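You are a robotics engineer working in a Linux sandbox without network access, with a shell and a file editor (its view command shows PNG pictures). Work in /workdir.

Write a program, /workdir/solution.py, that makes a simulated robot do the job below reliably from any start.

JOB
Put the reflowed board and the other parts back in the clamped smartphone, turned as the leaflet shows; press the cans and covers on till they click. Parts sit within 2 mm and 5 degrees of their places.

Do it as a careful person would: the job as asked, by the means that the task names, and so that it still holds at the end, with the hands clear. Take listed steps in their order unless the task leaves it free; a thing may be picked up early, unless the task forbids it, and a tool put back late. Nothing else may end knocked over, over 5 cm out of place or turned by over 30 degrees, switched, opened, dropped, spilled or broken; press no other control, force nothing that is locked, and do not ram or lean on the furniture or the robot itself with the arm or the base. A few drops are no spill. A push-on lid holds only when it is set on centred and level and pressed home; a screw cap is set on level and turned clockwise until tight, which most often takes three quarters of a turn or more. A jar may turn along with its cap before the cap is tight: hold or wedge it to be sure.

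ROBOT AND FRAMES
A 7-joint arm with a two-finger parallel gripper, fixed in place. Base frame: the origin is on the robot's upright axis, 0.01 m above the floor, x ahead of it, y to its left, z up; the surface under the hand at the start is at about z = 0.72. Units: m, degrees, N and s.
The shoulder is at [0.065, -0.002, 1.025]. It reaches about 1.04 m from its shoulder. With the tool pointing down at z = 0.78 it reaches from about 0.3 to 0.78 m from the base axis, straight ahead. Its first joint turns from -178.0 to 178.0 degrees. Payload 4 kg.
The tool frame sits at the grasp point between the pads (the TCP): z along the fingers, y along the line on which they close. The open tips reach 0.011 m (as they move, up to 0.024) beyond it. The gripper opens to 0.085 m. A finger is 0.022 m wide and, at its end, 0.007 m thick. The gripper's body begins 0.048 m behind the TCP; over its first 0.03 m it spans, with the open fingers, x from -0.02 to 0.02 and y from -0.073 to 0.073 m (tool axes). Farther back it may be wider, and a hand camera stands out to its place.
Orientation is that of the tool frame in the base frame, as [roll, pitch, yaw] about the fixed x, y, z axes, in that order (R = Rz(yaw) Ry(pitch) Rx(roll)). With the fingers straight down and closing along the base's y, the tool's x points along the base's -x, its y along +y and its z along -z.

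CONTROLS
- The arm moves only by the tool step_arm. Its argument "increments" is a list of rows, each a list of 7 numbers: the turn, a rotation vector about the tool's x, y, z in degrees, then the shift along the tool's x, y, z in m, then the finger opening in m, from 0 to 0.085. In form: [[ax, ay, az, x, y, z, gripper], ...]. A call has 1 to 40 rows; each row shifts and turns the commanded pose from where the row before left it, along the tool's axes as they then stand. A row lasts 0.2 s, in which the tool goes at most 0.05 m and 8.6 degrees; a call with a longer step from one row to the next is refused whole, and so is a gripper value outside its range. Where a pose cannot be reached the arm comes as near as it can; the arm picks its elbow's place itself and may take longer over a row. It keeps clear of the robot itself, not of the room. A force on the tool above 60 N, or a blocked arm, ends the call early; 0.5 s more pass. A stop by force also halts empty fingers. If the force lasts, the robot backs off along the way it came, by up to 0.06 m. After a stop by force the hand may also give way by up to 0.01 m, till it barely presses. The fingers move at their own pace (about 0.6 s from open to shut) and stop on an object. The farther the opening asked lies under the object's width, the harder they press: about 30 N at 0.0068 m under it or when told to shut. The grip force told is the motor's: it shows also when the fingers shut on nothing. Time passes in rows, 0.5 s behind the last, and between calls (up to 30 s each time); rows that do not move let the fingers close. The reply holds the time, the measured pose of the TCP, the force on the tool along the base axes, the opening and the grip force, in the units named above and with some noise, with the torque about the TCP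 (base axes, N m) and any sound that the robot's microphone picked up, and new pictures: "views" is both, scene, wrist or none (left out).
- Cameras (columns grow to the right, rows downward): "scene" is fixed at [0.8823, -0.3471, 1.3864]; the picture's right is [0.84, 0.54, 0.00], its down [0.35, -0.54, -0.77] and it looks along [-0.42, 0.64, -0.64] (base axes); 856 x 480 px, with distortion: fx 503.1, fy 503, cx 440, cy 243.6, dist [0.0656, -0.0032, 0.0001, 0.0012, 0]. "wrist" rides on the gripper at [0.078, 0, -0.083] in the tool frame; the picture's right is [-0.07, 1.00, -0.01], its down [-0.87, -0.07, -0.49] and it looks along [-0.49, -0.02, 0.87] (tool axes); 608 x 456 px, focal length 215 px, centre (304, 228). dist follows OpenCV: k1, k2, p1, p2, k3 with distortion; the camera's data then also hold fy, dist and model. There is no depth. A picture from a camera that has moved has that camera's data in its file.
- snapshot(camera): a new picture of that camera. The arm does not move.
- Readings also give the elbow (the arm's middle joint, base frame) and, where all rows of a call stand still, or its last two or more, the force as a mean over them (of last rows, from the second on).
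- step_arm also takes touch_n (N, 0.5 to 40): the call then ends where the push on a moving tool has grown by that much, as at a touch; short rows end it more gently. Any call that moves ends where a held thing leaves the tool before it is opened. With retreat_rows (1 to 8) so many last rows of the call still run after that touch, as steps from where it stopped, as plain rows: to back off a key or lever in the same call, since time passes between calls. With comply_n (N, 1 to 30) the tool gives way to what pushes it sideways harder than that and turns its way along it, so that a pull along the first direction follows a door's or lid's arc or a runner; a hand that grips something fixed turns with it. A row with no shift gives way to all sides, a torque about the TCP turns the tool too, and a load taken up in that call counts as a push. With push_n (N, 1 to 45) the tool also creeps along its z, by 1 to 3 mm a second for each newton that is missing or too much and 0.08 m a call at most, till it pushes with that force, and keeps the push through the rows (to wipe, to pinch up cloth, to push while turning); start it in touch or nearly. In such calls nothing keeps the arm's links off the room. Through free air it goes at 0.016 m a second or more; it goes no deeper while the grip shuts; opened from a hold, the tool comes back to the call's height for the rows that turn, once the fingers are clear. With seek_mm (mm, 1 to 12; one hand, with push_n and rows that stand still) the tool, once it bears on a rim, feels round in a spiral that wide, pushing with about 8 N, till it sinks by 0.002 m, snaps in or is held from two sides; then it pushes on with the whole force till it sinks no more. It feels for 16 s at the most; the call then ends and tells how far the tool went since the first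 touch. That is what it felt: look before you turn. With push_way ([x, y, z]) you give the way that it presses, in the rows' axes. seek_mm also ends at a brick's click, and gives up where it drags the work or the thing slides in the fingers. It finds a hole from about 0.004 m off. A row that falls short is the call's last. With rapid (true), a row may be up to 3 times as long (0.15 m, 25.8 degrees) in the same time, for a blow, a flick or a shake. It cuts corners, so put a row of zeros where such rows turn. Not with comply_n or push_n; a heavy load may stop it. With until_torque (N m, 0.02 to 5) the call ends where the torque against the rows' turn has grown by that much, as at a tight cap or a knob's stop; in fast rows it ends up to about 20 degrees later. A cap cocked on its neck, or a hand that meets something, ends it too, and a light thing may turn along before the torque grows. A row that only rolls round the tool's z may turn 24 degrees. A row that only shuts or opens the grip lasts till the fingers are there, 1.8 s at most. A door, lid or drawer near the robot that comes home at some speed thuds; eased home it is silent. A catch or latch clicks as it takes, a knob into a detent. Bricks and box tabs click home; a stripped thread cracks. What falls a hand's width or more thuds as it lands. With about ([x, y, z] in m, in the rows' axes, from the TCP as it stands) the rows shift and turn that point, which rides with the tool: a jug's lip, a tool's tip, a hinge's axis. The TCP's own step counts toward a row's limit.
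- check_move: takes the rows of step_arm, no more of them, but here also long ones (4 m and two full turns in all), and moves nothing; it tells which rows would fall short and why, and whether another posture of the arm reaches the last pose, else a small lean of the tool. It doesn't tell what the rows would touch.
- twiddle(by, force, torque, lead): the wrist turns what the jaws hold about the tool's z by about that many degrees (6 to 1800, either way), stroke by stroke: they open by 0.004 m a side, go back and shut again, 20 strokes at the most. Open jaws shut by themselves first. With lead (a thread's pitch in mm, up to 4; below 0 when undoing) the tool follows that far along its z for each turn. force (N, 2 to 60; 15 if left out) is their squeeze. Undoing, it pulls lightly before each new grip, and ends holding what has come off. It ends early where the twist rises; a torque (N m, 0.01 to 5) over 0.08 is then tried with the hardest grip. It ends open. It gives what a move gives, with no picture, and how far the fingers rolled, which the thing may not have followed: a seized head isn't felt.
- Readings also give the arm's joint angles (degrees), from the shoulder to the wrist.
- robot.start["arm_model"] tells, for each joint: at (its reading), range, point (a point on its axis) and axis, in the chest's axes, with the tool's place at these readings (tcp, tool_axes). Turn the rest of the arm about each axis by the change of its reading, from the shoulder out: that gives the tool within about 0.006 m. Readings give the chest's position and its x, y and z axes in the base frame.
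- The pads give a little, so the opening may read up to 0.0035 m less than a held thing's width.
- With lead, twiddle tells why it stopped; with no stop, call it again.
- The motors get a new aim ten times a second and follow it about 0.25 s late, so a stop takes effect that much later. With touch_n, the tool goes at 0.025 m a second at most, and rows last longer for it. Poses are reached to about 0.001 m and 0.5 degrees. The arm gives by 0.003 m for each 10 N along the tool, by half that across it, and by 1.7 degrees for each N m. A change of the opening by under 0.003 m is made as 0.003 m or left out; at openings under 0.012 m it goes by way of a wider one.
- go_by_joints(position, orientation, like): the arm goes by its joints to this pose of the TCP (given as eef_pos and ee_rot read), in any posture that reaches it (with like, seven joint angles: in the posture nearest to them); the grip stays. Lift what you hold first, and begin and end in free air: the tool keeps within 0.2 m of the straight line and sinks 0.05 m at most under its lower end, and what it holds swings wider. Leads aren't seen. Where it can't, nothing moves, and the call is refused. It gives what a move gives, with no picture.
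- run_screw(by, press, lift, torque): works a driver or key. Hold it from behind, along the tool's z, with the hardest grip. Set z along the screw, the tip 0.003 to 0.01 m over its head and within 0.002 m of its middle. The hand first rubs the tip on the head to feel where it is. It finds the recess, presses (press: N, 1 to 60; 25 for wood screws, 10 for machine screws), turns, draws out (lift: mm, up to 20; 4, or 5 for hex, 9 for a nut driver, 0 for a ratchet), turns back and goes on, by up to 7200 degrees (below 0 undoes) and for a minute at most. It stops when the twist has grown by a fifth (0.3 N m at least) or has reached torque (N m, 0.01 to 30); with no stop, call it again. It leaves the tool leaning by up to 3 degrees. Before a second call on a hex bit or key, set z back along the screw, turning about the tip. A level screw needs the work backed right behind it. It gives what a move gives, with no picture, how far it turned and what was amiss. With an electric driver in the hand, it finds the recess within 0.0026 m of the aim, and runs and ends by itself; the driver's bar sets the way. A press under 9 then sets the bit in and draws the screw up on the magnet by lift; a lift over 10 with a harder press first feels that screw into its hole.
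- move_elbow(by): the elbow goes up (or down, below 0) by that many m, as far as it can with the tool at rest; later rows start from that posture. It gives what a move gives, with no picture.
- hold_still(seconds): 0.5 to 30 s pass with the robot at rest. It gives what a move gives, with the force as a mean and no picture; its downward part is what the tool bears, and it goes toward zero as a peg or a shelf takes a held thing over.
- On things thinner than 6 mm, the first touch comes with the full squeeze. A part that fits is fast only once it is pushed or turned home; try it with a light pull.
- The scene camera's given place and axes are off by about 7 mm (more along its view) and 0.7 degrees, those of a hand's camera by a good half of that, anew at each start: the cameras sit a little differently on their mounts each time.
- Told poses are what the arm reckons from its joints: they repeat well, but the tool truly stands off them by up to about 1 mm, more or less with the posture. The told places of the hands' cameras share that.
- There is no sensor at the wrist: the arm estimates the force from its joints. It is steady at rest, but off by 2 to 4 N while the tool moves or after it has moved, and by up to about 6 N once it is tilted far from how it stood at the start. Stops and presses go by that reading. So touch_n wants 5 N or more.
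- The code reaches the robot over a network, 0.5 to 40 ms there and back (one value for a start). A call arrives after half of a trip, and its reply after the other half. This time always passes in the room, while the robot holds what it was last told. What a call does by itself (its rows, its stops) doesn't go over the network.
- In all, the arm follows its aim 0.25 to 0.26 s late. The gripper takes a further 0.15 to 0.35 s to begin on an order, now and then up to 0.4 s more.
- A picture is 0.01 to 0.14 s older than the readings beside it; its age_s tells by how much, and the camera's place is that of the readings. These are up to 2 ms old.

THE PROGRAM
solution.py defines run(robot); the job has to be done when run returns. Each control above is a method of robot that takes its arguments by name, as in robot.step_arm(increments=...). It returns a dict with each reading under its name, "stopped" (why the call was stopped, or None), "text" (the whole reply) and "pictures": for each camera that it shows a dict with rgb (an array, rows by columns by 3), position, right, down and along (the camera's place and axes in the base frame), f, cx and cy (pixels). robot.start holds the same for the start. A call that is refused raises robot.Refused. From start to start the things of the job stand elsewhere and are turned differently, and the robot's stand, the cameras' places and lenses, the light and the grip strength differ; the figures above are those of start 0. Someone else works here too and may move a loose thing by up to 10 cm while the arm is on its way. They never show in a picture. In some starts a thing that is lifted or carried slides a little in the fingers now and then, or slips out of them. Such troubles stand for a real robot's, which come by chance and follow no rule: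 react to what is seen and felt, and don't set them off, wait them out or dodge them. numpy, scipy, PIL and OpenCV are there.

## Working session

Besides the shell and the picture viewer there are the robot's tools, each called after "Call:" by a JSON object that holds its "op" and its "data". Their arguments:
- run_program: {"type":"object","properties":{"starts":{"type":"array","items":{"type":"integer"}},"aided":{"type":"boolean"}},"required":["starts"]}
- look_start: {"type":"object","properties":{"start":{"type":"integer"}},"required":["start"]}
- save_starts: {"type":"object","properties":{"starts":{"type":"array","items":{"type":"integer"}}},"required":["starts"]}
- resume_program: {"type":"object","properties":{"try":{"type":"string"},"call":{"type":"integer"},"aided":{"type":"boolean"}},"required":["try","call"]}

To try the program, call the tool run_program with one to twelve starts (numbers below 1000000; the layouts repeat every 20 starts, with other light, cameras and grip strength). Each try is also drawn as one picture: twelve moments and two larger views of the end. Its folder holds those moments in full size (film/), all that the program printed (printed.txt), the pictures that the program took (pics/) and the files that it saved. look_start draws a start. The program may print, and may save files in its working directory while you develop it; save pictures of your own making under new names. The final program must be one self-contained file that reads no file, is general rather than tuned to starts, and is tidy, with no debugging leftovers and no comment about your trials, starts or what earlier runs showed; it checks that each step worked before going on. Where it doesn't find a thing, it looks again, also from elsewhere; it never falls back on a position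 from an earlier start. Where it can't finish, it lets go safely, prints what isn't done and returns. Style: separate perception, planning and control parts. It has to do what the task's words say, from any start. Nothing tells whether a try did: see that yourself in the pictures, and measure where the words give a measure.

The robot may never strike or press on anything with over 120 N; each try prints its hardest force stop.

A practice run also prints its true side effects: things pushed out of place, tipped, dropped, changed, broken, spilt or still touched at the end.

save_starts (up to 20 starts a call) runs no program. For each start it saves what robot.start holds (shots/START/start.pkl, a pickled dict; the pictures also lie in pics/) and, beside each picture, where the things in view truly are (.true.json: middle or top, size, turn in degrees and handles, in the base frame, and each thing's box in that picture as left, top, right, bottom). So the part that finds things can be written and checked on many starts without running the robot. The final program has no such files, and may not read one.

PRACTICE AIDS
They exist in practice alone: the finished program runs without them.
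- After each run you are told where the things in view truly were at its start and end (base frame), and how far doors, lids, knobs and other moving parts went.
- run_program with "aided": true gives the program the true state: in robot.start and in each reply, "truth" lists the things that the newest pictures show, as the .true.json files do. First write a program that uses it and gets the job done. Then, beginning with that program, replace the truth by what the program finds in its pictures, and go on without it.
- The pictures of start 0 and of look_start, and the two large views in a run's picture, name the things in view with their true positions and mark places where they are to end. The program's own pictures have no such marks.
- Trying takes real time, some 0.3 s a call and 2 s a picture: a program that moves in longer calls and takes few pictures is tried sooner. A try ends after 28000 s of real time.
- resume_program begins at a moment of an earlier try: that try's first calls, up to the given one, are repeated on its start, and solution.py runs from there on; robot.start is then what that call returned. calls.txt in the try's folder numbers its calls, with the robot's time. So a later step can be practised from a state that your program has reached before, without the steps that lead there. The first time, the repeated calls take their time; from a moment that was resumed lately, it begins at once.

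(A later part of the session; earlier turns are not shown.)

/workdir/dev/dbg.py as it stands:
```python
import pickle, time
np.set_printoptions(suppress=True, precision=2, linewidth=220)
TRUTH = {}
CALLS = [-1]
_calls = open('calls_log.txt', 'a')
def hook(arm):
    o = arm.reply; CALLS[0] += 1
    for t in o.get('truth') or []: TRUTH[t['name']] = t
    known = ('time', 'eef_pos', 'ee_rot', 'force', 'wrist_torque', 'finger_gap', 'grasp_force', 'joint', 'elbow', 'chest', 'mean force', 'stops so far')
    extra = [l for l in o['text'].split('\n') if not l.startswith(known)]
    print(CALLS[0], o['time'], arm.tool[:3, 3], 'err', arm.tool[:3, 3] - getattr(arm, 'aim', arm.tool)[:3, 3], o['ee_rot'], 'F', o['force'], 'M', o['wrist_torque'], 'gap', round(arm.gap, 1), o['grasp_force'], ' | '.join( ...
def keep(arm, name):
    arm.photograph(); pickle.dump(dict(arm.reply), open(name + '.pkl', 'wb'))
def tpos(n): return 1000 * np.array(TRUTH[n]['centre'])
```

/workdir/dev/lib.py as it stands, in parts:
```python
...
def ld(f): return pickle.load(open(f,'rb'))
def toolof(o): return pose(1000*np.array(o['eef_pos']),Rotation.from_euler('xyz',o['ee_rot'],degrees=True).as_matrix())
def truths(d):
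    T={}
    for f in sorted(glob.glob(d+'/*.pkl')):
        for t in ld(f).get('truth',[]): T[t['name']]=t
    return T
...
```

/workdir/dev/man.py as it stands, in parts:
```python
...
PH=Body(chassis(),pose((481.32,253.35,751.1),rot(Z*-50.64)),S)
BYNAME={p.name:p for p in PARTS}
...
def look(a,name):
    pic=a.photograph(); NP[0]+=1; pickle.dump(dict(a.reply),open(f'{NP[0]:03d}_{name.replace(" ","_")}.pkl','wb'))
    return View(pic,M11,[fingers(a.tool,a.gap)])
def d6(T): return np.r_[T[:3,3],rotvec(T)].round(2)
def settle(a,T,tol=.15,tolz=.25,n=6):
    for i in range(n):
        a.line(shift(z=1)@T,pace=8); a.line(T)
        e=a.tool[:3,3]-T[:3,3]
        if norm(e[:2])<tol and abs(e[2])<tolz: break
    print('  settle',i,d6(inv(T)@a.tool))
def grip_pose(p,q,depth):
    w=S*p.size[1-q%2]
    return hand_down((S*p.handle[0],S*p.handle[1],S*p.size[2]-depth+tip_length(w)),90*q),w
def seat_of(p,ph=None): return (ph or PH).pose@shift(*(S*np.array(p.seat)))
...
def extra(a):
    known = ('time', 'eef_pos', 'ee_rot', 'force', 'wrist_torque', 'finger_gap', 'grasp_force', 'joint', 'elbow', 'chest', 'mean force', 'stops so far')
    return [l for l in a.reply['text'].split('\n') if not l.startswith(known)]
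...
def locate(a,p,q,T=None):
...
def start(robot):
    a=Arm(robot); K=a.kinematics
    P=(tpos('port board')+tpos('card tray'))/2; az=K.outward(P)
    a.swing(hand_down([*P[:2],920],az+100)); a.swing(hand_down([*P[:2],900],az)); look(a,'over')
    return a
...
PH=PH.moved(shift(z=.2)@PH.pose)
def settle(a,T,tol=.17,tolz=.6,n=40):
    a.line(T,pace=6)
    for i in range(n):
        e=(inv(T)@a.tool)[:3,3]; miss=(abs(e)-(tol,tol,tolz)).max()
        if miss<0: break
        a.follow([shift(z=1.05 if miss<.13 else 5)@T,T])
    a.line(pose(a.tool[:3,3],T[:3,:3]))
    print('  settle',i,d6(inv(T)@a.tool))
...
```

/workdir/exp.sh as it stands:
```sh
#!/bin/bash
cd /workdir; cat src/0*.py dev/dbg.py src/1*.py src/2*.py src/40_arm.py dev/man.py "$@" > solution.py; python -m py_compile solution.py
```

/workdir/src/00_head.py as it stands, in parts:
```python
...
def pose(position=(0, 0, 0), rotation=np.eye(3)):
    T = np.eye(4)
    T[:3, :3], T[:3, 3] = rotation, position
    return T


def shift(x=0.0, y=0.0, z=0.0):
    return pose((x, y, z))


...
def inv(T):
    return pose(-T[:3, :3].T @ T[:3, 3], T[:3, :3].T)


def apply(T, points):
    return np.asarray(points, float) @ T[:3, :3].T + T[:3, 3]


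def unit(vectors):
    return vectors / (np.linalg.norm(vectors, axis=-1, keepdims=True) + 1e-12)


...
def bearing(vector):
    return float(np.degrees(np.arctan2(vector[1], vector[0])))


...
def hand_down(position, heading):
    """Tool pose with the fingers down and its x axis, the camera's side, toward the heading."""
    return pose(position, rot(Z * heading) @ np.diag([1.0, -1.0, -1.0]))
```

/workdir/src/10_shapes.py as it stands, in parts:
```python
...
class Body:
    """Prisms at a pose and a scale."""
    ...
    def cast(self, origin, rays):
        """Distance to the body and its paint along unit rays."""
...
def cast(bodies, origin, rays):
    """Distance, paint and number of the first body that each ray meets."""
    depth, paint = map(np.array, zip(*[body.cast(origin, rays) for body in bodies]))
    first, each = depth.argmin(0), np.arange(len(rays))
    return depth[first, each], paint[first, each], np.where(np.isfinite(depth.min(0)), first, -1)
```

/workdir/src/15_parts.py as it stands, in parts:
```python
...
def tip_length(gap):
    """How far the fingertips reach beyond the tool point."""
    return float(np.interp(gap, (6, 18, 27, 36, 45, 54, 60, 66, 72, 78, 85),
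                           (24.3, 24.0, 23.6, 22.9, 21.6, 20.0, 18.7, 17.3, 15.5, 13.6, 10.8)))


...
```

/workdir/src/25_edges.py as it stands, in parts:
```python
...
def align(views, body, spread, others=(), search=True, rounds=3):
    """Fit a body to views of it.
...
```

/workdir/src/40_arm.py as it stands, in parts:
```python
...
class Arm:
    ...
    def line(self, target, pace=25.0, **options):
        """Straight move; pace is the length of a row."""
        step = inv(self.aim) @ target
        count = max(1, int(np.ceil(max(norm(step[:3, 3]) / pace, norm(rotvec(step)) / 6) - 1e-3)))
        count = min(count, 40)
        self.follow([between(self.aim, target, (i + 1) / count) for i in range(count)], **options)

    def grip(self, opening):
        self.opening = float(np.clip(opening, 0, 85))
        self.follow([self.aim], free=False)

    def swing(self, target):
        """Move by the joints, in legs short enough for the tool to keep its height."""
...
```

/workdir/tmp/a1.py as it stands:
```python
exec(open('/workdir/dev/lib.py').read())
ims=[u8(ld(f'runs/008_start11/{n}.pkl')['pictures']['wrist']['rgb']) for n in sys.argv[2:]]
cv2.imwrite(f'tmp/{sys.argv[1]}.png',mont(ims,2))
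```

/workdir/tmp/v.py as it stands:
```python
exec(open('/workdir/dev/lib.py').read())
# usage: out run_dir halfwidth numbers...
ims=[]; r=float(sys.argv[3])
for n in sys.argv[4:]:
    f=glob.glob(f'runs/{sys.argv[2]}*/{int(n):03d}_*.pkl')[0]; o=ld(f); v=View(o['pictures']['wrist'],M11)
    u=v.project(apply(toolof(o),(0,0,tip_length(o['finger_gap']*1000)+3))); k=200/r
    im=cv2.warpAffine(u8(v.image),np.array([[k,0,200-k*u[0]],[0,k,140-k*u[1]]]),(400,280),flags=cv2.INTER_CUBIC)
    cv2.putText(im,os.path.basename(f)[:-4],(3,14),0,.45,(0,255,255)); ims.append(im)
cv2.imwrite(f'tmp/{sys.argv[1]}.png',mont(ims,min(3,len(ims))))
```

View /workdir/tmp/ph8v.png

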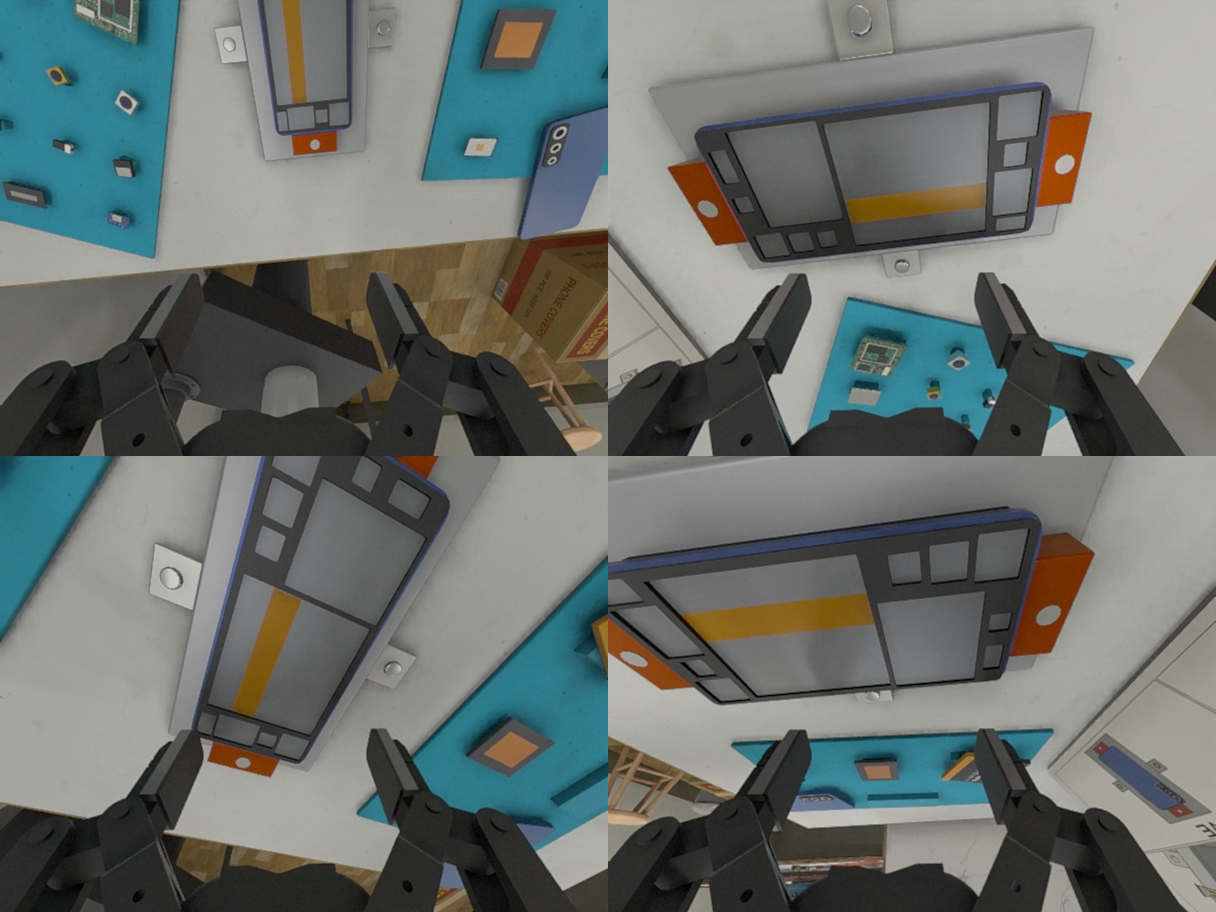

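```bash
cd /workdir && cat > dev/man2.py <<'E'
def floor_under(T,w,bodies):
    """lowest tool z for tool pose T"""
    xs=np.arange(-11.5,11.6,1); ys=np.arange(-.5,8.5,.5); lift=np.interp(ys,(-.5,2,6,8),(2.5,0,0,2))
    P=np.array([(x,s*(w/2+y),0) for x in xs for s in (-1,1) for y in ys]); L=np.tile(lift,2*len(xs))
    P=apply(T,P); o=T[:3,3]+1e5*Z; d=cast(bodies,o,unit(P-o))[0]
    return np.max(o[2]-d-L)+tip_length(w)
def pick2(a,p,G,w,under=2.5):
    q=int(round(bearing(G[:3,0])/90)); T=locate(a,p,q)
    a.grip(w+4); settle(a,T@G,.5,.3); H=inv(a.tool)@T; T0=a.tool
    a.grip(w-under); print('  gripped',round(a.gap-w,2),a.squeeze,a.force,d6(inv(T0)@a.tool),*extra(a)); H[1,3]=inv(G)[1,3]
    a.line(shift(z=6)@a.aim,pace=3); v=look(a,p.name+' held')
    f=align([v],Body(p.prisms,a.tool@H,S),[.4,.4,.1,.5,.5,.5]); print('  held',d6(inv(a.tool)@f.body.pose@G),round(f.support,2),f.count,round(a.gap-w,2),a.squeeze)
    a.line(shift(z=32)@a.aim)
    return inv(v.blockers[0].pose)@f.body.pose
def press(a,p,seat,q,most=46,at=(0,0)):
    Hp=inv(hand_down((*at,S*p.height+tip_length(0)),90*q)); a.grip(0)
    a.line(shift(z=8)@seat@inv(Hp)); a.line(shift(z=2)@seat@inv(Hp),pace=3,free=False); log=[]
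    for i in range(12):
        a.line(shift(z=-3)@a.aim,free=False); log.append(f'{(inv(seat)@a.tool@Hp)[:3,3].round(1)}{a.force[2]}{"".join(extra(a))[:30]}')
        if a.force[2]>most or 'heard' in a.reply['text'] or a.stopped: break
    print('  press',*log); a.line(shift(z=15)@seat@inv(Hp),pace=6); a.grip(20); a.swing(shift(z=15)@seat@inv(Hp))
def place(a,name,q,depth,side,off,done,most=0):
    p=BYNAME[name]; G,w=grip_pose(p,q,depth); G=shift(*side)@G
    H=pick2(a,p,G,w)
    a.swing(shift(z=16)@seat_of(p)@G)
    if a.stopped or a.squeeze<5:
        print('  LOST',CALLS[0],a.tool[:3,3]); a.grip(50); a.swing(shift(z=30)@hand_down(a.tool[:3,3],bearing(a.tool[:3,0]))); look(a,name+' lost'); return
    a.line(shift(z=8)@seat_of(p)@G,pace=10); v=look(a,p.name+' hover')
    others=[Body(d.prisms,seat_of(d),S) for d in done]
    f=align([v],Body(p.prisms,a.tool@H,S),[.5,.5,.1,.3,.5,1],[PH]+others); H=inv(a.tool)@f.body.pose
    g=align([v],PH,[.3,.3,0.05,0,0,.1],[f.body]+others,search=False); ph=g.body; seat=seat_of(p,ph)
    print('  hover',d6(H@G),round(f.support,2),f.count,'phone',d6(inv(PH.pose)@g.body.pose),round(g.support,2))
    T=seat@G; T=shift(*((seat@shift(*off))[:3,3]-(T@H)[:3,3]))@T
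    h=max(floor_under(T,w,[ph]+others)-T[2,3],{'pocket':2.1,'can':1.2,'cover':0}[p.kind])+.4
    settle(a,shift(z=h)@T,.3,.35,8); print('  release',round(h,2),d6(inv(seat)@a.tool@H),a.force)
    a.grip(w+1); a.line(shift(z=12)@a.aim,pace=4); print('  open',round(a.gap-w,1),*extra(a))
    inspect(a,p,seat,ph,done,'after')
    if most: press(a,p,seat,q,most); inspect(a,p,seat,ph,done,'pressed')
    a.line(shift(z=20)@a.aim); done.append(p); print('  call',CALLS[0])
def inspect(a,p,seat,ph,done,tag):
    v0=look(a,p.name+' '+tag); a.line(a.aim@shift(x=-70)); v=look(a,p.name+' '+tag)
    others=[Body(d.prisms,seat_of(d),S) for d in done]
    f=align([v],Body(p.prisms,seat,S),[1,1,.1,.3,.3,2],[ph]+others)
    f=align([v0,v],f.body,[.5,.5,1.5,4,4,1],[ph]+others)
    print('  '+tag,d6(inv(seat)@f.body.pose),round(f.support,2),f.count)
E
cat > dev/exp9.py <<'E'
def run(robot):
    a=start(robot); done=[]
    for name,q,depth,side,off,most in (('reflowed main board',1,3.6,(0,0),(1,1),0),('small shield can',0,3.6,(-3.5,0),(0,0),46),('large shield can',0,3.6,(0,0),(1,.8),46),
        ('wide camera',0,4.5,(-3,0),(0,1.6),0),('macro camera',1,4.3,(0,-4),(1.3,0),0),('main camera',1,4,(0,0),(-2,0),0),
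        ('earpiece',1,3.7,(0,4),(0,0),0),('selfie camera',1,3.6,(0,4),(0,0),0),('port board',1,5.5,(0,4.3),(0,0),0),('audio jack',0,4,(-3,0),(0,0),0),
        ('coin motor',0,3.6,(0,0),(.8,.8),0),('loudspeaker',0,4.3,(2,0),(1.5,1.5),0),('phone battery',1,4.5,(0,0),(1,1),0),
        ('lower cover',0,3.6,(0,0),(0,0),46),('board cover',0,3.6,(0,0),(0,0),46)):
        if name=='port board': BYNAME[name].size=(21,16,3.7); depth=6.2
        place(a,name,q,depth,side,off,done,most)
E
./exp.sh dev/man2.py dev/exp9.py
```

```text
(no output)
```

Call:
{"op": "run_program", "data": {"starts": [11], "aided": true}}

```text
start 11: the program crashed; ended at 448 s after 400 calls; force stops 0; side effects: none; picture: runs/016_start11/film.png
truly, at the start (base frame, m): reflowed main board middle [0.411, 0.389, 0.736], turned -78.0 degrees; main camera middle [0.352, 0.358, 0.738], turned -100.0 degrees; wide camera middle [0.34, 0.41, 0.737], turned -42.0 degrees; macro camera middle [0.267, 0.453, 0.737], turned 95.0 degrees; earpiece middle [0.256, 0.501, 0.736], turned -69.0 degrees; coin motor middle [0.324, 0.463, 0.736], turned 122.0 degrees; audio jack middle [0.28, 0.398, 0.737], turned 9.0 degrees; loudspeaker middle [0.289, 0.345, 0.737], turned -62.0 degrees; port board middle [0.224, 0.336, 0.737], turned 100.0 degrees; phone battery middle [0.665, 0.164, 0.737], turned 105.0 degrees; card tray middle [0.507, 0.054, 0.735], turned -58.0 degrees; large shield can middle [0.392, 0.452, 0.734], turned 106.0 degrees; small shield can middle [0.377, 0.516, 0.734], turned 17.0 degrees; board cover middle [0.579, 0.103, 0.734], turned 124.0 degrees; lower cover middle [0.201, 0.424, 0.734], turned -74.0 degrees; back cover middle [0.539, -0.063, 0.73],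 turned -40.0 degrees
truly, at the end (base frame, m): reflowed main board middle [0.518, 0.272, 0.751], turned -51.0 degrees; main camera middle [0.513, 0.313, 0.754], turned -140.0 degrees; wide camera middle [0.223, 0.36, 0.729], turned 44.0 degrees; macro camera middle [0.493, 0.293, 0.752], turned 39.0 degrees; selfie camera middle [0.533, 0.295, 0.751], turned -141.0 degrees; earpiece middle [0.544, 0.282, 0.751], turned -51.0 degrees; coin motor middle [0.439, 0.209, 0.751], turned 7.0 degrees; audio jack middle [0.416, 0.236, 0.751], turned -51.0 degrees; loudspeaker middle [0.449, 0.197, 0.751], turned -51.0 degrees; port board middle [0.428, 0.223, 0.751], turned -51.0 degrees; phone battery middle [0.665, 0.164, 0.737], turned 105.0 degrees; card tray middle [0.507, 0.054, 0.735], turned -58.0 degrees; large shield can middle [0.524, 0.268, 0.753], turned -51.0 degrees; small shield can middle [0.515, 0.288, 0.753], turned -51.0 degrees; board cover middle [0.579, 0.103, 0.734], turned 124.0 degrees; lower cover middle [0.201, 0.421, 0.734], turned -74.0 degrees
156
  settle 1 [-0.33 -0.1  -0.03 -0.2   0.1  -0.04]
  gripped 0.09 17.3 [0.2 0.7 0.3] [ 0.1   0.02 -0.1   0.    0.    0.  ]
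  held [-0.16  0.08  0.01  0.14 -0.06  0.12] 0.48 52 0.09 17.4
  hover [ 1.18  0.04  0.06  0.1  -0.09  0.4 ] 0.55 42 phone [ 0.11 -0.05  0.03  0.    0.    0.  ] 0.78
  settle 0 [-0.16 -0.33  0.1  -0.1  -0.1  -0.24]
  release 2.5 [-0.2   0.31  2.39  0.    0.19 -0.16] [-0.1  1.7  1. ]
  open 1.7
  after [-0.73  0.11 -1.52  0.66 -1.33  0.1 ] 0.97 39
  call 349
coin motor at [324.   460.78 733.87   0.02  -0.02  61.83] 1.0 136
  settle 0 [-0.    0.28 -0.43  0.1  -0.3   0.22]
  gripped 0.18 21.1 [-0.4  1.6  0.1] [-0.  -0.  -0.1  0.   0.1 -0. ]
  held [-0.24 -0.04  0.42 -0.09  0.36 -0.22] 0.63 52 0.18 20.6
  hover [-0.6  -0.21  0.42 -0.09  0.49 -0.24] 0.84 49 phone [ 0.31 -0.04 -0.01  0.    0.    0.  ] 0.61
  settle 2 [ 0.28  0.12 -0.38 -0.1   0.   -0.14]
  release 2.5 [ 1.08  0.64  2.88 -0.19 -0.49  0.37] [-0.4  0.6  0.9]
  open 1.0
  after [-0.47 -0.09 -0.87  0.1   0.    0.03] 0.93 107
  call 374
loudspeaker at [289.76 342.43 734.15  -0.03   0.08 -61.36] 0.8817567567567568 296
  settle 0 [-0.16  0.25 -0.27 -0.2   0.1   0.16]
  gripped -0.23 17.8 [-0.4  0.8  0.9] [0. 0. 0. 0. 0. 0.]
  held [ 0.14  0.13  0.27  0.07  0.11 -0.07] 0.78 83 -0.23 17.9
  hover [ 0.62 -0.03  0.29  0.05 -0.07 -0.14] 0.69 71 phone [ 0.31 -0.24 -0.01  0.    0.    0.09] 0.56
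  settle 3 [ 0.06  0.04 -0.36  0.1   0.    0.05]
  release 2.5 [1.57 1.5  2.86 0.15 0.07 0.09] [-1.4 -0.3  0.5]
  open 1.2
  after [-0.38  0.61  0.27  0.84  1.51 -0.55] 0.95 127
  call 400
Traceback (most recent call last):
  File "solution.py", line 772, in run
    place(a,name,q,depth,side,off,done,most)
    ~~~~~^^^^^^^^^^^^^^^^^^^^^^^^^^^^^^^^^^^
  File "solution.py", line 742, in place
    H=pick2(a,p,G,w)
  File "solution.py", line 726, in pick2
    q=int(round(bearing(G[:3,0])/90)); T=locate(a,p,q)
                                         ~~~~~~^^^^^^^
  File "solution.py", line 678, in locate
    a.swing(shift(z=50)@T@G@shift(x=-55)); a.opening=w+8; a.line(shift(z=20)@T@G@shift(x=-55)); v1=look(a,p.name+' a')
    ~~~~~~~^^^^^^^^^^^^^^^^^^^^^^^^^^^^^^
  File "solution.py", line 603, in swing
    raise Trouble("a pose is out of reach")
<run_path>.Trouble: a pose is out of reach
```

```bash
cd /workdir && grep -v "settle\|gripped\|open\|  held" runs/016_start11/printed.txt | sed -n 1,50p | cut -c1-330 | sed 's/  */ /g'; grep "left the tool" runs/016_start11/calls_log.txt | cut -c1-60
```

```text
reflowed main board at [411.35 388.5 734.31 -0.43 0.12 -78.46] 0.9104320337197049 949
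 hover [ 0.41 0.42 -0.09 0.12 -0.06 0.1 ] 0.79 469 phone [ 0.25 0.52 -0.02 0. 0. -0.14] 0.73
 release 3.77 [ 1.02 0.96 3.61 -0.06 0.22 -0.02] [-0.6 -0.4 1.7]
 after [-0.22 -0.52 0.36 -0.77 -0.68 0.08] 0.91 885
 call 26
small shield can at [377.28 515.28 732.85 -0.08 0.32 17.11] 1.0 194
 hover [ 0.47 0.05 0.34 -0.01 0.14 0.69] 0.51 49 phone [ 0.02 -0.14 0.02 0. 0. 0.02] 0.77
 release 1.63 [ 0.03 -0.32 1.38 -0.01 -0.14 -0.56] [-0.3 -0.6 0.4]
 after [-0.74 0.11 0.44 0.03 5.48 0.06] 1.0 169
 press [0.2 0.5 0.4]3.2 [0.3 0.8 0.2]7.1 [0.4 1.1 0. ]11.8 [ 0.3 0.8 -1.1]16.0heard: snap
 pressed [-0.36 0.2 -0.86 0.31 0.28 0.28] 0.99 172
 call 69
large shield can at [392.07 451.35 732.46 -0.55 0.32 106.05] 0.9776785714285714 224
 hover [ 1.31 0.05 -0.12 -0.15 -1.18 0.14] 0.6 43 phone [ 0.25 0.04 -0.03 0. 0. 0.02] 0.75
 release 2.14 [ 1.29 0.6 2.24 -0.06 1.28 -0.01] [0. 0.3 1.2]
 after [ 0.08 0.46 0.53 -0.33 0.74 0.29] 1.0 221
 press [-0.3 0.6 0.6]4.7 [-0.2 0.8 0.4]8.7 [-0.2 0.9 0.2]13.1 [-0. 0.8 -0.3]17.8 [-0.2 0.3 -1.3]21.2heard: snap
 pressed [-0.06 0.19 -0.6 0.21 2.15 0.17] 0.99 182
 call 120
wide camera at [339.79 409.6 733.48 -0.04 0.03 47.44] 0.8433179723502304 217
 hover [-0.45 -0.26 0.32 -0.09 0.21 -0.13] 0.49 72 phone [ 0.2 0.24 -0.02 0. 0. -0.04] 0.8
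 release 2.5 [-0.01 1.33 2.67 -0.29 -0.21 0.21] [-0.3 -0.6 0.2]
 after [ 0.3 -0.45 1.02 -0.45 0.82 0.02] 0.38 170
 call 146
macro camera at [266.9 452.65 733.96 -0. 0.02 3.87] 0.7660818713450293 171
 hover [ 1.26 0.47 0.12 0.23 -0.02 0.02] 0.42 52 phone [ 0.06 0.42 -0.02 0. 0. -0. ] 0.73
 release 3.39 [ 1.42 0.05 3.34 -0.02 0.23 0.02] [-1.1 -0.4 0.4]
 after [ 0.32 -0.09 -0.48 0.61 -0.04 0.25] 0.84 148
 call 175
main camera at [351.97 357.21 734.35 0.19 -0.06 -9.95] 0.8812949640287769 278
 hover [ 0.65 0.01 -0.12 0.19 -0.13 -0.08] 0.62 94 phone [-0.05 0.51 -0.01 0. 0. -0.03] 0.73
 release 2.5 [-2.02 0.01 2.23 0.07 0.09 0.25] [-0.2 -0.5 1.3]
 after [-2.02 -0.43 0.6 -0.09 5.52 0.97] 0.79 262
 call 202
earpiece at [255.76 500.98 733.96 -0.07 -0.01 -68.57] 1.0 178
 hover [ 0.16 0.26 0.22 0.22 0.32 -0.16] 0.94 68 phone [ 0.29 0.47 -0.02 0. 0. -0.01] 0.57
 release 2.5 [ 0.24 0.02 2.36 0.33 0.32 -0.09] [ 0.3 -0.4 0.9]
 after [-0.12 -0.62 -0.94 -2.71 -0.95 0.39] 1.0 161
 call 265
selfie camera at [312.56 514.47 733.64 0. -0. 10.47] 0.5961538461538461 104
 hover [-0.01 0.04 0.29 0.1 0.1 0.06] 0.29 28 phone [-0.08 0.27 -0.01 0. 0. 0.02] 0.48
 release 2.54 [-0.07 -0.29 2.65 0.2 0.1 0.06] [-0.8 0.6 -0.3]
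 after [-0.08 0.12 -0.21 -0.22 -0.08 0. ] 0.12 24
 call 289
port board at [223.62 333.03 733.97 0.01 -0.01 96.27] 0.45318352059925093 267
 hover [ 0.15 0.51 -0.2 0.1 -0.36 -0.2 ] 0.51 93 phone [ 0.21 0.17 -0. 0. 0. 0.04] 0.62
 release 4.89 [ 0.14 0.01 4.78 -0.35 0.3 0.29] [-1.8 -0.3 0.7]
 after [-0.22 -0.67 -1.64 -3.3 -1.4 0.72] 0.69 88
 call 325
audio jack at [280.1 395.43 734.73 -0.06 0.02 8.7 ] 0.8205128205128205 156
301 335.6 [223.4 333.8 757.6] err [-0.18  0.86  1.73] [-179.
302 336.6 [223.8 333.9 753.8] err [ 0.21  0.88 -2.1 ] [-180.
```

```bash
cd /workdir && export OMP_NUM_THREADS=1 OPENBLAS_NUM_THREADS=1; ls runs/016_start11/*.pkl | xargs -n1 basename | grep -i "wide\|macro\|selfie\|port" | tr '\n' ' '; python tmp/v.py r16a 016 70 26 27 28 29 31 32 50 55 56
```

```text
024_wide_camera_a.pkl 025_wide_camera_b.pkl 026_wide_camera_held.pkl 027_wide_camera_hover.pkl 028_wide_camera_after.pkl 029_wide_camera_after.pkl 030_macro_camera_a.pkl 031_macro_camera_b.pkl 032_macro_camera_held.pkl 033_macro_camera_hover.pkl 034_macro_camera_after.pkl 035_macro_camera_after.pkl 048_selfie_camera_a.pkl 049_selfie_camera_b.pkl 050_selfie_camera_held.pkl 051_selfie_camera_hover.pkl 052_selfie_camera_after.pkl 053_selfie_camera_after.pkl 054_port_board_a.pkl 055_port_board_b.pkl 056_port_board_held.pkl 057_port_board_hover.pkl 058_port_board_after.pkl 059_port_board_after.pkl 
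```

View /workdir/tmp/r16a.png

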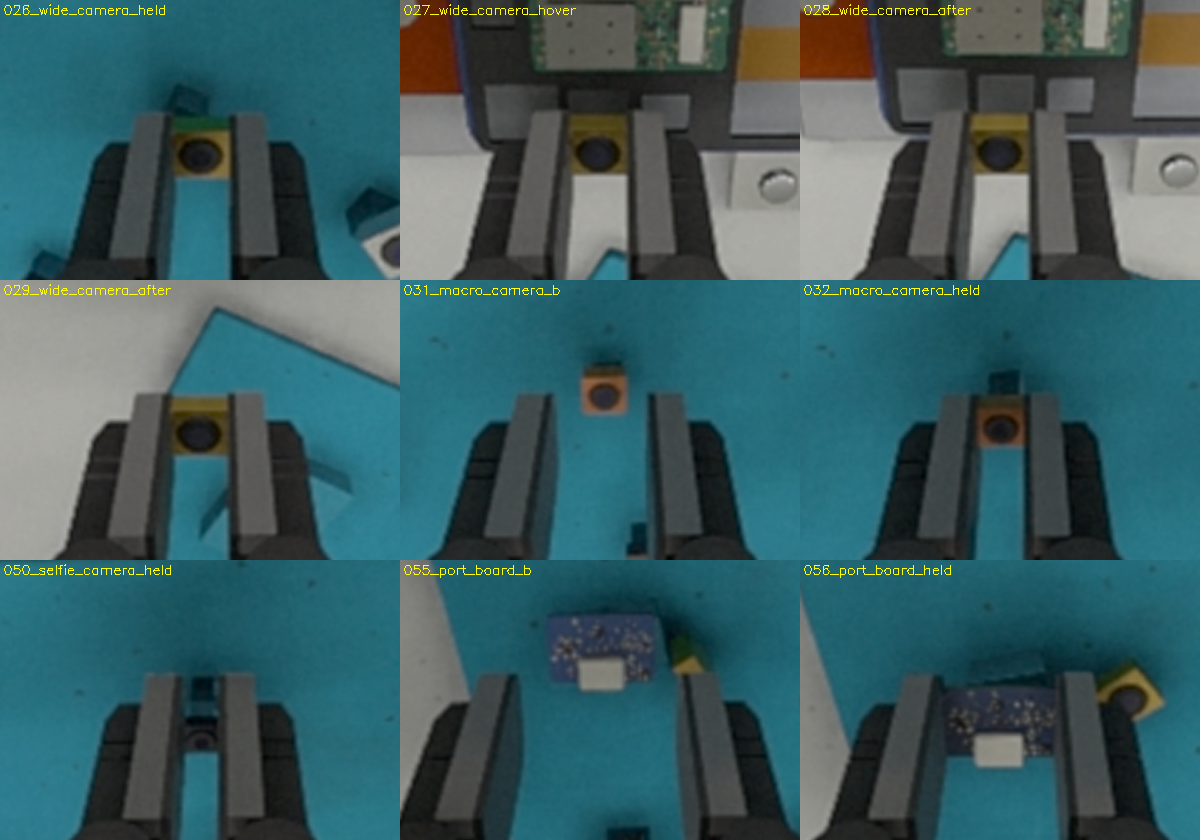

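```bash
cd /workdir && grep "loudspeaker at" runs/015_start11/printed.txt; cat > tmp/a2.py <<'E'
exec(open('/workdir/dev/lib.py').read())
last={}
for f in sorted(glob.glob(f'runs/{sys.argv[1]}*/*.pkl')):
    o=ld(f)
    for t in o.get('truth',[]):
        if t['name'] in sys.argv[2:]:
            c=(t['centre'],t['yaw'])
            if last.get(t['name'])!=c: print(os.path.basename(f),o['time'],t['name'],c)
            last[t['name']]=c
E
python tmp/a2.py 016 'lower cover' 'loudspeaker' 'large shield can' 'audio jack'; grep -A4 "wide camera at" runs/016_start11/printed.txt | cut -c1-200;  grep -A8 "wide camera at" runs/016_start11/printed.txt | grep open; python - <<'E'
exec(open('/workdir/dev/lib.py').read())
for f in sorted(glob.glob('runs/016*/*h[eo][lv]*.pkl')):
    o=ld(f); n=os.path.basename(f)[4:].rsplit('_',1)[0].replace('_',' ')
    for t in o['truth']:
        if t['name']==n: print(os.path.basename(f),apply(inv(toolof(o)),1000*np.array(t['centre'])), {k:v for k,v in t.items() if k not in('name','centre','box','yaw','handles')} if 'large' in n else '')
E
```

```text
loudspeaker at [288.98 344.53 733.83  -0.14   0.09 -61.54] 0.8740458015267175 262
001_over.pkl 8.6 audio jack ([0.28, 0.398, 0.737], 9.0)
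001_over.pkl 8.6 loudspeaker ([0.289, 0.345, 0.737], -62.0)
001_over.pkl 8.6 large shield can ([0.392, 0.452, 0.734], 106.0)
001_over.pkl 8.6 lower cover ([0.201, 0.424, 0.734], -74.0)
018_large_shield_can_held.pkl 100.5 large shield can ([0.393, 0.452, 0.74], 107.0)
019_large_shield_can_hover.pkl 110.2 large shield can ([0.524, 0.268, 0.761], -50.0)
020_large_shield_can_after.pkl 122.6 large shield can ([0.525, 0.268, 0.754], -50.0)
022_large_shield_can_pressed.pkl 135.5 large shield can ([0.524, 0.268, 0.753], -51.0)
056_port_board_held.pkl 344.8 loudspeaker ([0.29, 0.343, 0.737], -61.0)
056_port_board_held.pkl 344.8 lower cover ([0.201, 0.421, 0.734], -74.0)
060_audio_jack_a.pkl 368.5 audio jack ([0.28, 0.396, 0.737], 10.0)
062_audio_jack_held.pkl 377.1 audio jack ([0.28, 0.395, 0.743], 9.0)
063_audio_jack_hover.pkl 381.8 audio jack ([0.417, 0.235, 0.759], -51.0)
064_audio_jack_after.pkl 386.7 audio jack ([0.416, 0.236, 0.751], -51.0)
074_loudspeaker_held.pkl 433.1 loudspeaker ([0.289, 0.343, 0.742], -62.0)
075_loudspeaker_hover.pkl 438.2 loudspeaker ([0.449, 0.197, 0.76], -51.0)
076_loudspeaker_after.pkl 445.6 loudspeaker ([0.449, 0.197, 0.751], -51.0)
wide camera at [339.79 409.6  733.48  -0.04   0.03  47.44] 0.8433179723502304 217
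  settle 0 [ 0.43 -0.02 -0.31  0.1   0.    0.07]
  gripped -0.01 17.5 [-0.9  1.3  1.6] [ 0.14  0.01 -0.1   0.    0.    0.  ]
  held [-0.86  0.17  0.3  -0.08  0.12 -0.05] 0.65 71 -0.01 17.2
  hover [-0.45 -0.26  0.32 -0.09  0.21 -0.13] 0.49 72 phone [ 0.2   0.24 -0.02  0.    0.   -0.04] 0.8
  open -0.0
004_reflowed_main_board_held.pkl [-0.13  0.21 18.7 ] 
005_reflowed_main_board_hover.pkl [-0.03 -0.25 18.  ] 
010_small_shield_can_held.pkl [ 3.15 -0.38 21.6 ] 
011_small_shield_can_hover.pkl [ 3.46 -0.26 21.9 ] 
018_large_shield_can_held.pkl [ 0.17 -0.04 20.6 ] {'size': [0.025, 0.027, 0.002], 'tilt': 1, 'foot_top_z': [0.739, 0.741]}
019_large_shield_can_hover.pkl [-0.19 -0.79 20.9 ] {'size': [0.025, 0.027, 0.002], 'tilt': 1, 'foot_top_z': [0.76, 0.763]}
026_wide_camera_held.pkl [ 2.56 -0.13 21.9 ] 
027_wide_camera_hover.pkl [ 2.48 -0.11 22.2 ] 
032_macro_camera_held.pkl [ 3.98  0.4  22.1 ] 
033_macro_camera_hover.pkl [ 4.05 -0.04 23.4 ] 
038_main_camera_held.pkl [ 0.86  0.18 22.1 ] 
039_main_camera_hover.pkl [ 0.86 -0.27 22.  ] 
044_earpiece_held.pkl [-3.35  0.24 22.61] 
045_earpiece_hover.pkl [-3.5 -0.1 21.8] 
050_selfie_camera_held.pkl [-4.2  -0.21 21.61] 
051_selfie_camera_hover.pkl [-4.39  0.56 21.49] 
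056_port_board_held.pkl [-0.6 -0.1 18.7] 
057_port_board_hover.pkl [ 0.01 -0.57 19.4 ] 
062_audio_jack_held.pkl [ 3.7  -0.02 21.51] 
063_audio_jack_hover.pkl [ 3.75 -0.6  22.69] 
068_coin_motor_held.pkl [ 0.06 -0.5  22.8 ] 
069_coin_motor_hover.pkl [-0.39 -0.36 22.7 ] 
074_loudspeaker_held.pkl [-2.9  -0.08 22.49] 
075_loudspeaker_hover.pkl [-1.63 -0.58 21.8 ] 
```

```bash
cd /workdir && sed -n '207,212p;246,254p;270,277p;299,308p' runs/016_start11/calls_log.txt | sed 's/  */ /g; s/M \[[^]]*\]//' | cut -c1-170
```

```text
206 236.1 [255.5 501.1 772.3] err [-0.32 0.18 -0.62] [179.9, 0.3, 21.5] F [-1.1, 0.7, 1.1]  gap 21.9 0.0 
207 236.8 [255.4 501.2 773. ] err [-0.42 0.28 0.08] [-180.0, 0.2, 21.5] F [-1.5, 0.2, 0.8]  gap 21.9 0.2 
208 237.8 [255.4 501.2 773. ] err [-0.42 0.28 0.08] [-180.0, 0.2, 21.5] F [-1.5, 0.1, 0.8]  gap 18.1 0.1 
209 238.9 [259.3 502.2 758.5] err [-0.48 -0.38 -0.22] [179.9, 0.2, 21.0] F [-0.9, 0.9, 1.1]  gap 18.1 0.2 
210 239.8 [259.2 502.3 759. ] err [-0.58 -0.28 0.28] [180.0, 0.2, 21.1] F [-0.9, 0.8, 1.2]  gap 18.1 0.0 
211 240.8 [259.2 502.3 758.9] err [-0.58 -0.28 0.18] [179.9, 0.2, 21.1] F [-1.0, 0.9, 1.2]  gap 18.1 0.1 
245 271.9 [259.2 502.3 758.9] err [-0.58 -0.28 0.18] [179.9, 0.2, 21.1] F [-1.1, 1.0, 1.0]  gap 18.1 0.0 
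246 272.8 [259.2 502.3 758.9] err [-0.58 -0.28 0.18] [179.9, 0.2, 21.1] F [-1.1, 1.1, 1.0]  gap 18.1 0.0 
247 273.7 [259.2 502.3 758.9] err [-0.58 -0.28 0.18] [179.9, 0.2, 21.1] F [-1.1, 1.1, 1.0]  gap 18.1 0.0 
248 274.6 [259.2 502.3 758.9] err [-0.58 -0.28 0.18] [179.9, 0.2, 21.1] F [-1.1, 1.1, 1.0]  gap 18.1 0.1 
249 275.6 [259.2 502.3 758.9] err [-0.58 -0.28 0.18] [179.9, 0.2, 21.1] F [-1.1, 1.1, 1.0]  gap 18.1 0.1 
250 276.3 [259.2 502.3 758.9] err [-0.06 0.03 -0.02] [179.9, 0.2, 21.1] F [-1.1, 1.0, 1.0]  gap 18.1 0.1 
251 277.6 [259.2 502.3 758.9] err [-0.06 0.03 -0.02] [179.9, 0.2, 21.1] F [-1.1, 1.0, 1.0]  gap 13.5 18.9 
252 278.5 [259.2 502.7 765. ] err [-0.06 0.43 0.08] [180.0, 0.1, 21.1] F [-1.3, 1.1, -0.1]  gap 13.5 19.4 
253 279.2 [259.1 502.5 764.6] err [-0.16 0.23 -0.32] [179.9, 0.2, 21.1] F [-1.2, 1.1, -0.1]  gap 13.5 19.2 
269 297.3 [312.6 514.2 772.6] err [ 0.05 -0.4 -0.16] [179.9, 0.3, 100.5] F [-0.6, 0.1, 0.2]  gap 14.9 0.0 
270 298.0 [312.3 514.6 772.8] err [-0.25 0. 0.04] [179.9, 0.1, 100.5] F [-0.8, -0.3, 0.4]  gap 14.9 0.1 
271 299.3 [312.3 514.6 772.8] err [-0.25 0. 0.04] [179.9, 0.1, 100.5] F [-0.9, -0.4, 0.4]  gap 11.6 0.1 
272 300.4 [311.5 519.1 758.8] err [-0.25 0.18 0.24] [179.9, 0.1, 100.5] F [-1.0, 0.8, 0.7]  gap 11.6 0.2 
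273 301.1 [311.5 519. 758.8] err [-0.01 -0.08 0.04] [179.9, 0.1, 100.5] F [-1.0, 0.8, 0.6]  gap 11.6 0.0 
274 302.4 [311.5 519. 758.8] err [-0.01 -0.08 0.04] [179.9, 0.1, 100.5] F [-1.0, 0.8, 0.6]  gap 7.3 26.2 
275 303.4 [311.5 519.4 765. ] err [-0.01 0.32 0.24] [179.9, 0.1, 100.5] F [0.2, 0.4, 1.1]  gap 7.3 26.7 
276 304.1 [311.4 519.2 764.6] err [-0.11 0.12 -0.16] [179.9, 0.1, 100.5] F [0.2, 0.4, 1.0]  gap 7.3 26.5 
298 332.1 [224.2 335. 759.1] err [0.56 2.03 3.23] [179.6, 0.1, -173.5] F [2.0, 3.0, 19.3]  gap 28.1 3.7 
299 333.1 [223.8 335.7 758.8] err [0.18 2.69 2.91] [179.5, 0.3, -173.9] F [0.5, 7.3, 24.0]  gap 28.9 5.6 
300 334.2 [223.4 335.1 755.1] err [-0.18 2.16 -0.77] [179.7, 0.0, -173.6] F [1.1, 11.4, 23.8]  gap 30.0 8.5 
301 335.6 [223.4 333.8 757.6] err [-0.18 0.86 1.73] [-179.9, 0.0, -173.6] F [-0.5, -4.1, 9.9]  gap 25.1 7.9 stopped in row 2: the held thing left the tool; the commanded 
302 336.6 [223.8 333.9 753.8] err [ 0.21 0.88 -2.1 ] [-180.0, 0.0, -173.6] F [-0.4, 0.3, 1.4]  gap 26.5 0.1 stopped in row 2: the held thing left the tool; the commanded 
303 337.5 [223.5 333.5 756.5] err [-0.1 0.53 0.6 ] [-180.0, 0.0, -173.6] F [-0.6, 1.7, 2.9]  gap 26.5 0.3 
304 338.4 [223.5 332.8 757.2] err [-0.1 -0.17 1.3 ] [-180.0, 0.0, -173.6] F [-1.0, -0.4, 4.9]  gap 26.5 0.0 
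305 339.3 [223.8 333.3 756.4] err [0.2 0.33 0.5 ] [-180.0, 0.0, -173.6] F [-1.0, 2.2, 1.7]  gap 26.5 0.1 
306 340.2 [223.8 333.2 756.4] err [0.2 0.23 0.5 ] [-180.0, 0.0, -173.6] F [-0.4, 1.1, 0.9]  gap 26.5 0.8 
307 341.2 [223.8 333.1 755.9] err [ 0.2 0.13 -0. ] [-180.0, 0.0, -173.6] F [-0.5, 0.5, 0.6]  gap 26.5 0.1 
```

```bash
cd /workdir
export OMP_NUM_THREADS=1; python - <<'E'
exec(open('/workdir/dev/lib.py').read())
T=truths('runs/008_start11')
for n in ('back cover','card tray','lower cover','board cover','phone battery'): print({k:v for k,v in T[n].items() if k!='box'})
E
python tmp/a1.py bc8v back_cover_-150 back_cover_-30 back_cover_40 back_cover_110
```

```text
{'name': 'back cover', 'centre': [0.539, -0.063, 0.73], 'size': [0.07, 0.148, 0.008], 'yaw': -40.0, 'tilt': 4, 'foot_top_z': [0.721, 0.739]}
{'name': 'card tray', 'centre': [0.507, 0.054, 0.735], 'size': [0.03, 0.019, 0.003], 'yaw': -58.0, 'tilt': 0, 'foot_top_z': [0.734, 0.737]}
{'name': 'lower cover', 'centre': [0.201, 0.424, 0.734], 'size': [0.036, 0.021, 0.003], 'yaw': -74.0, 'tilt': 0, 'foot_top_z': [0.732, 0.735]}
{'name': 'board cover', 'centre': [0.579, 0.103, 0.734], 'size': [0.048, 0.04, 0.003], 'yaw': 124.0, 'tilt': 0, 'foot_top_z': [0.732, 0.735]}
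{'name': 'phone battery', 'centre': [0.665, 0.164, 0.737], 'size': [0.059, 0.068, 0.005], 'yaw': 105.0, 'tilt': 0, 'foot_top_z': [0.734, 0.739]}
```

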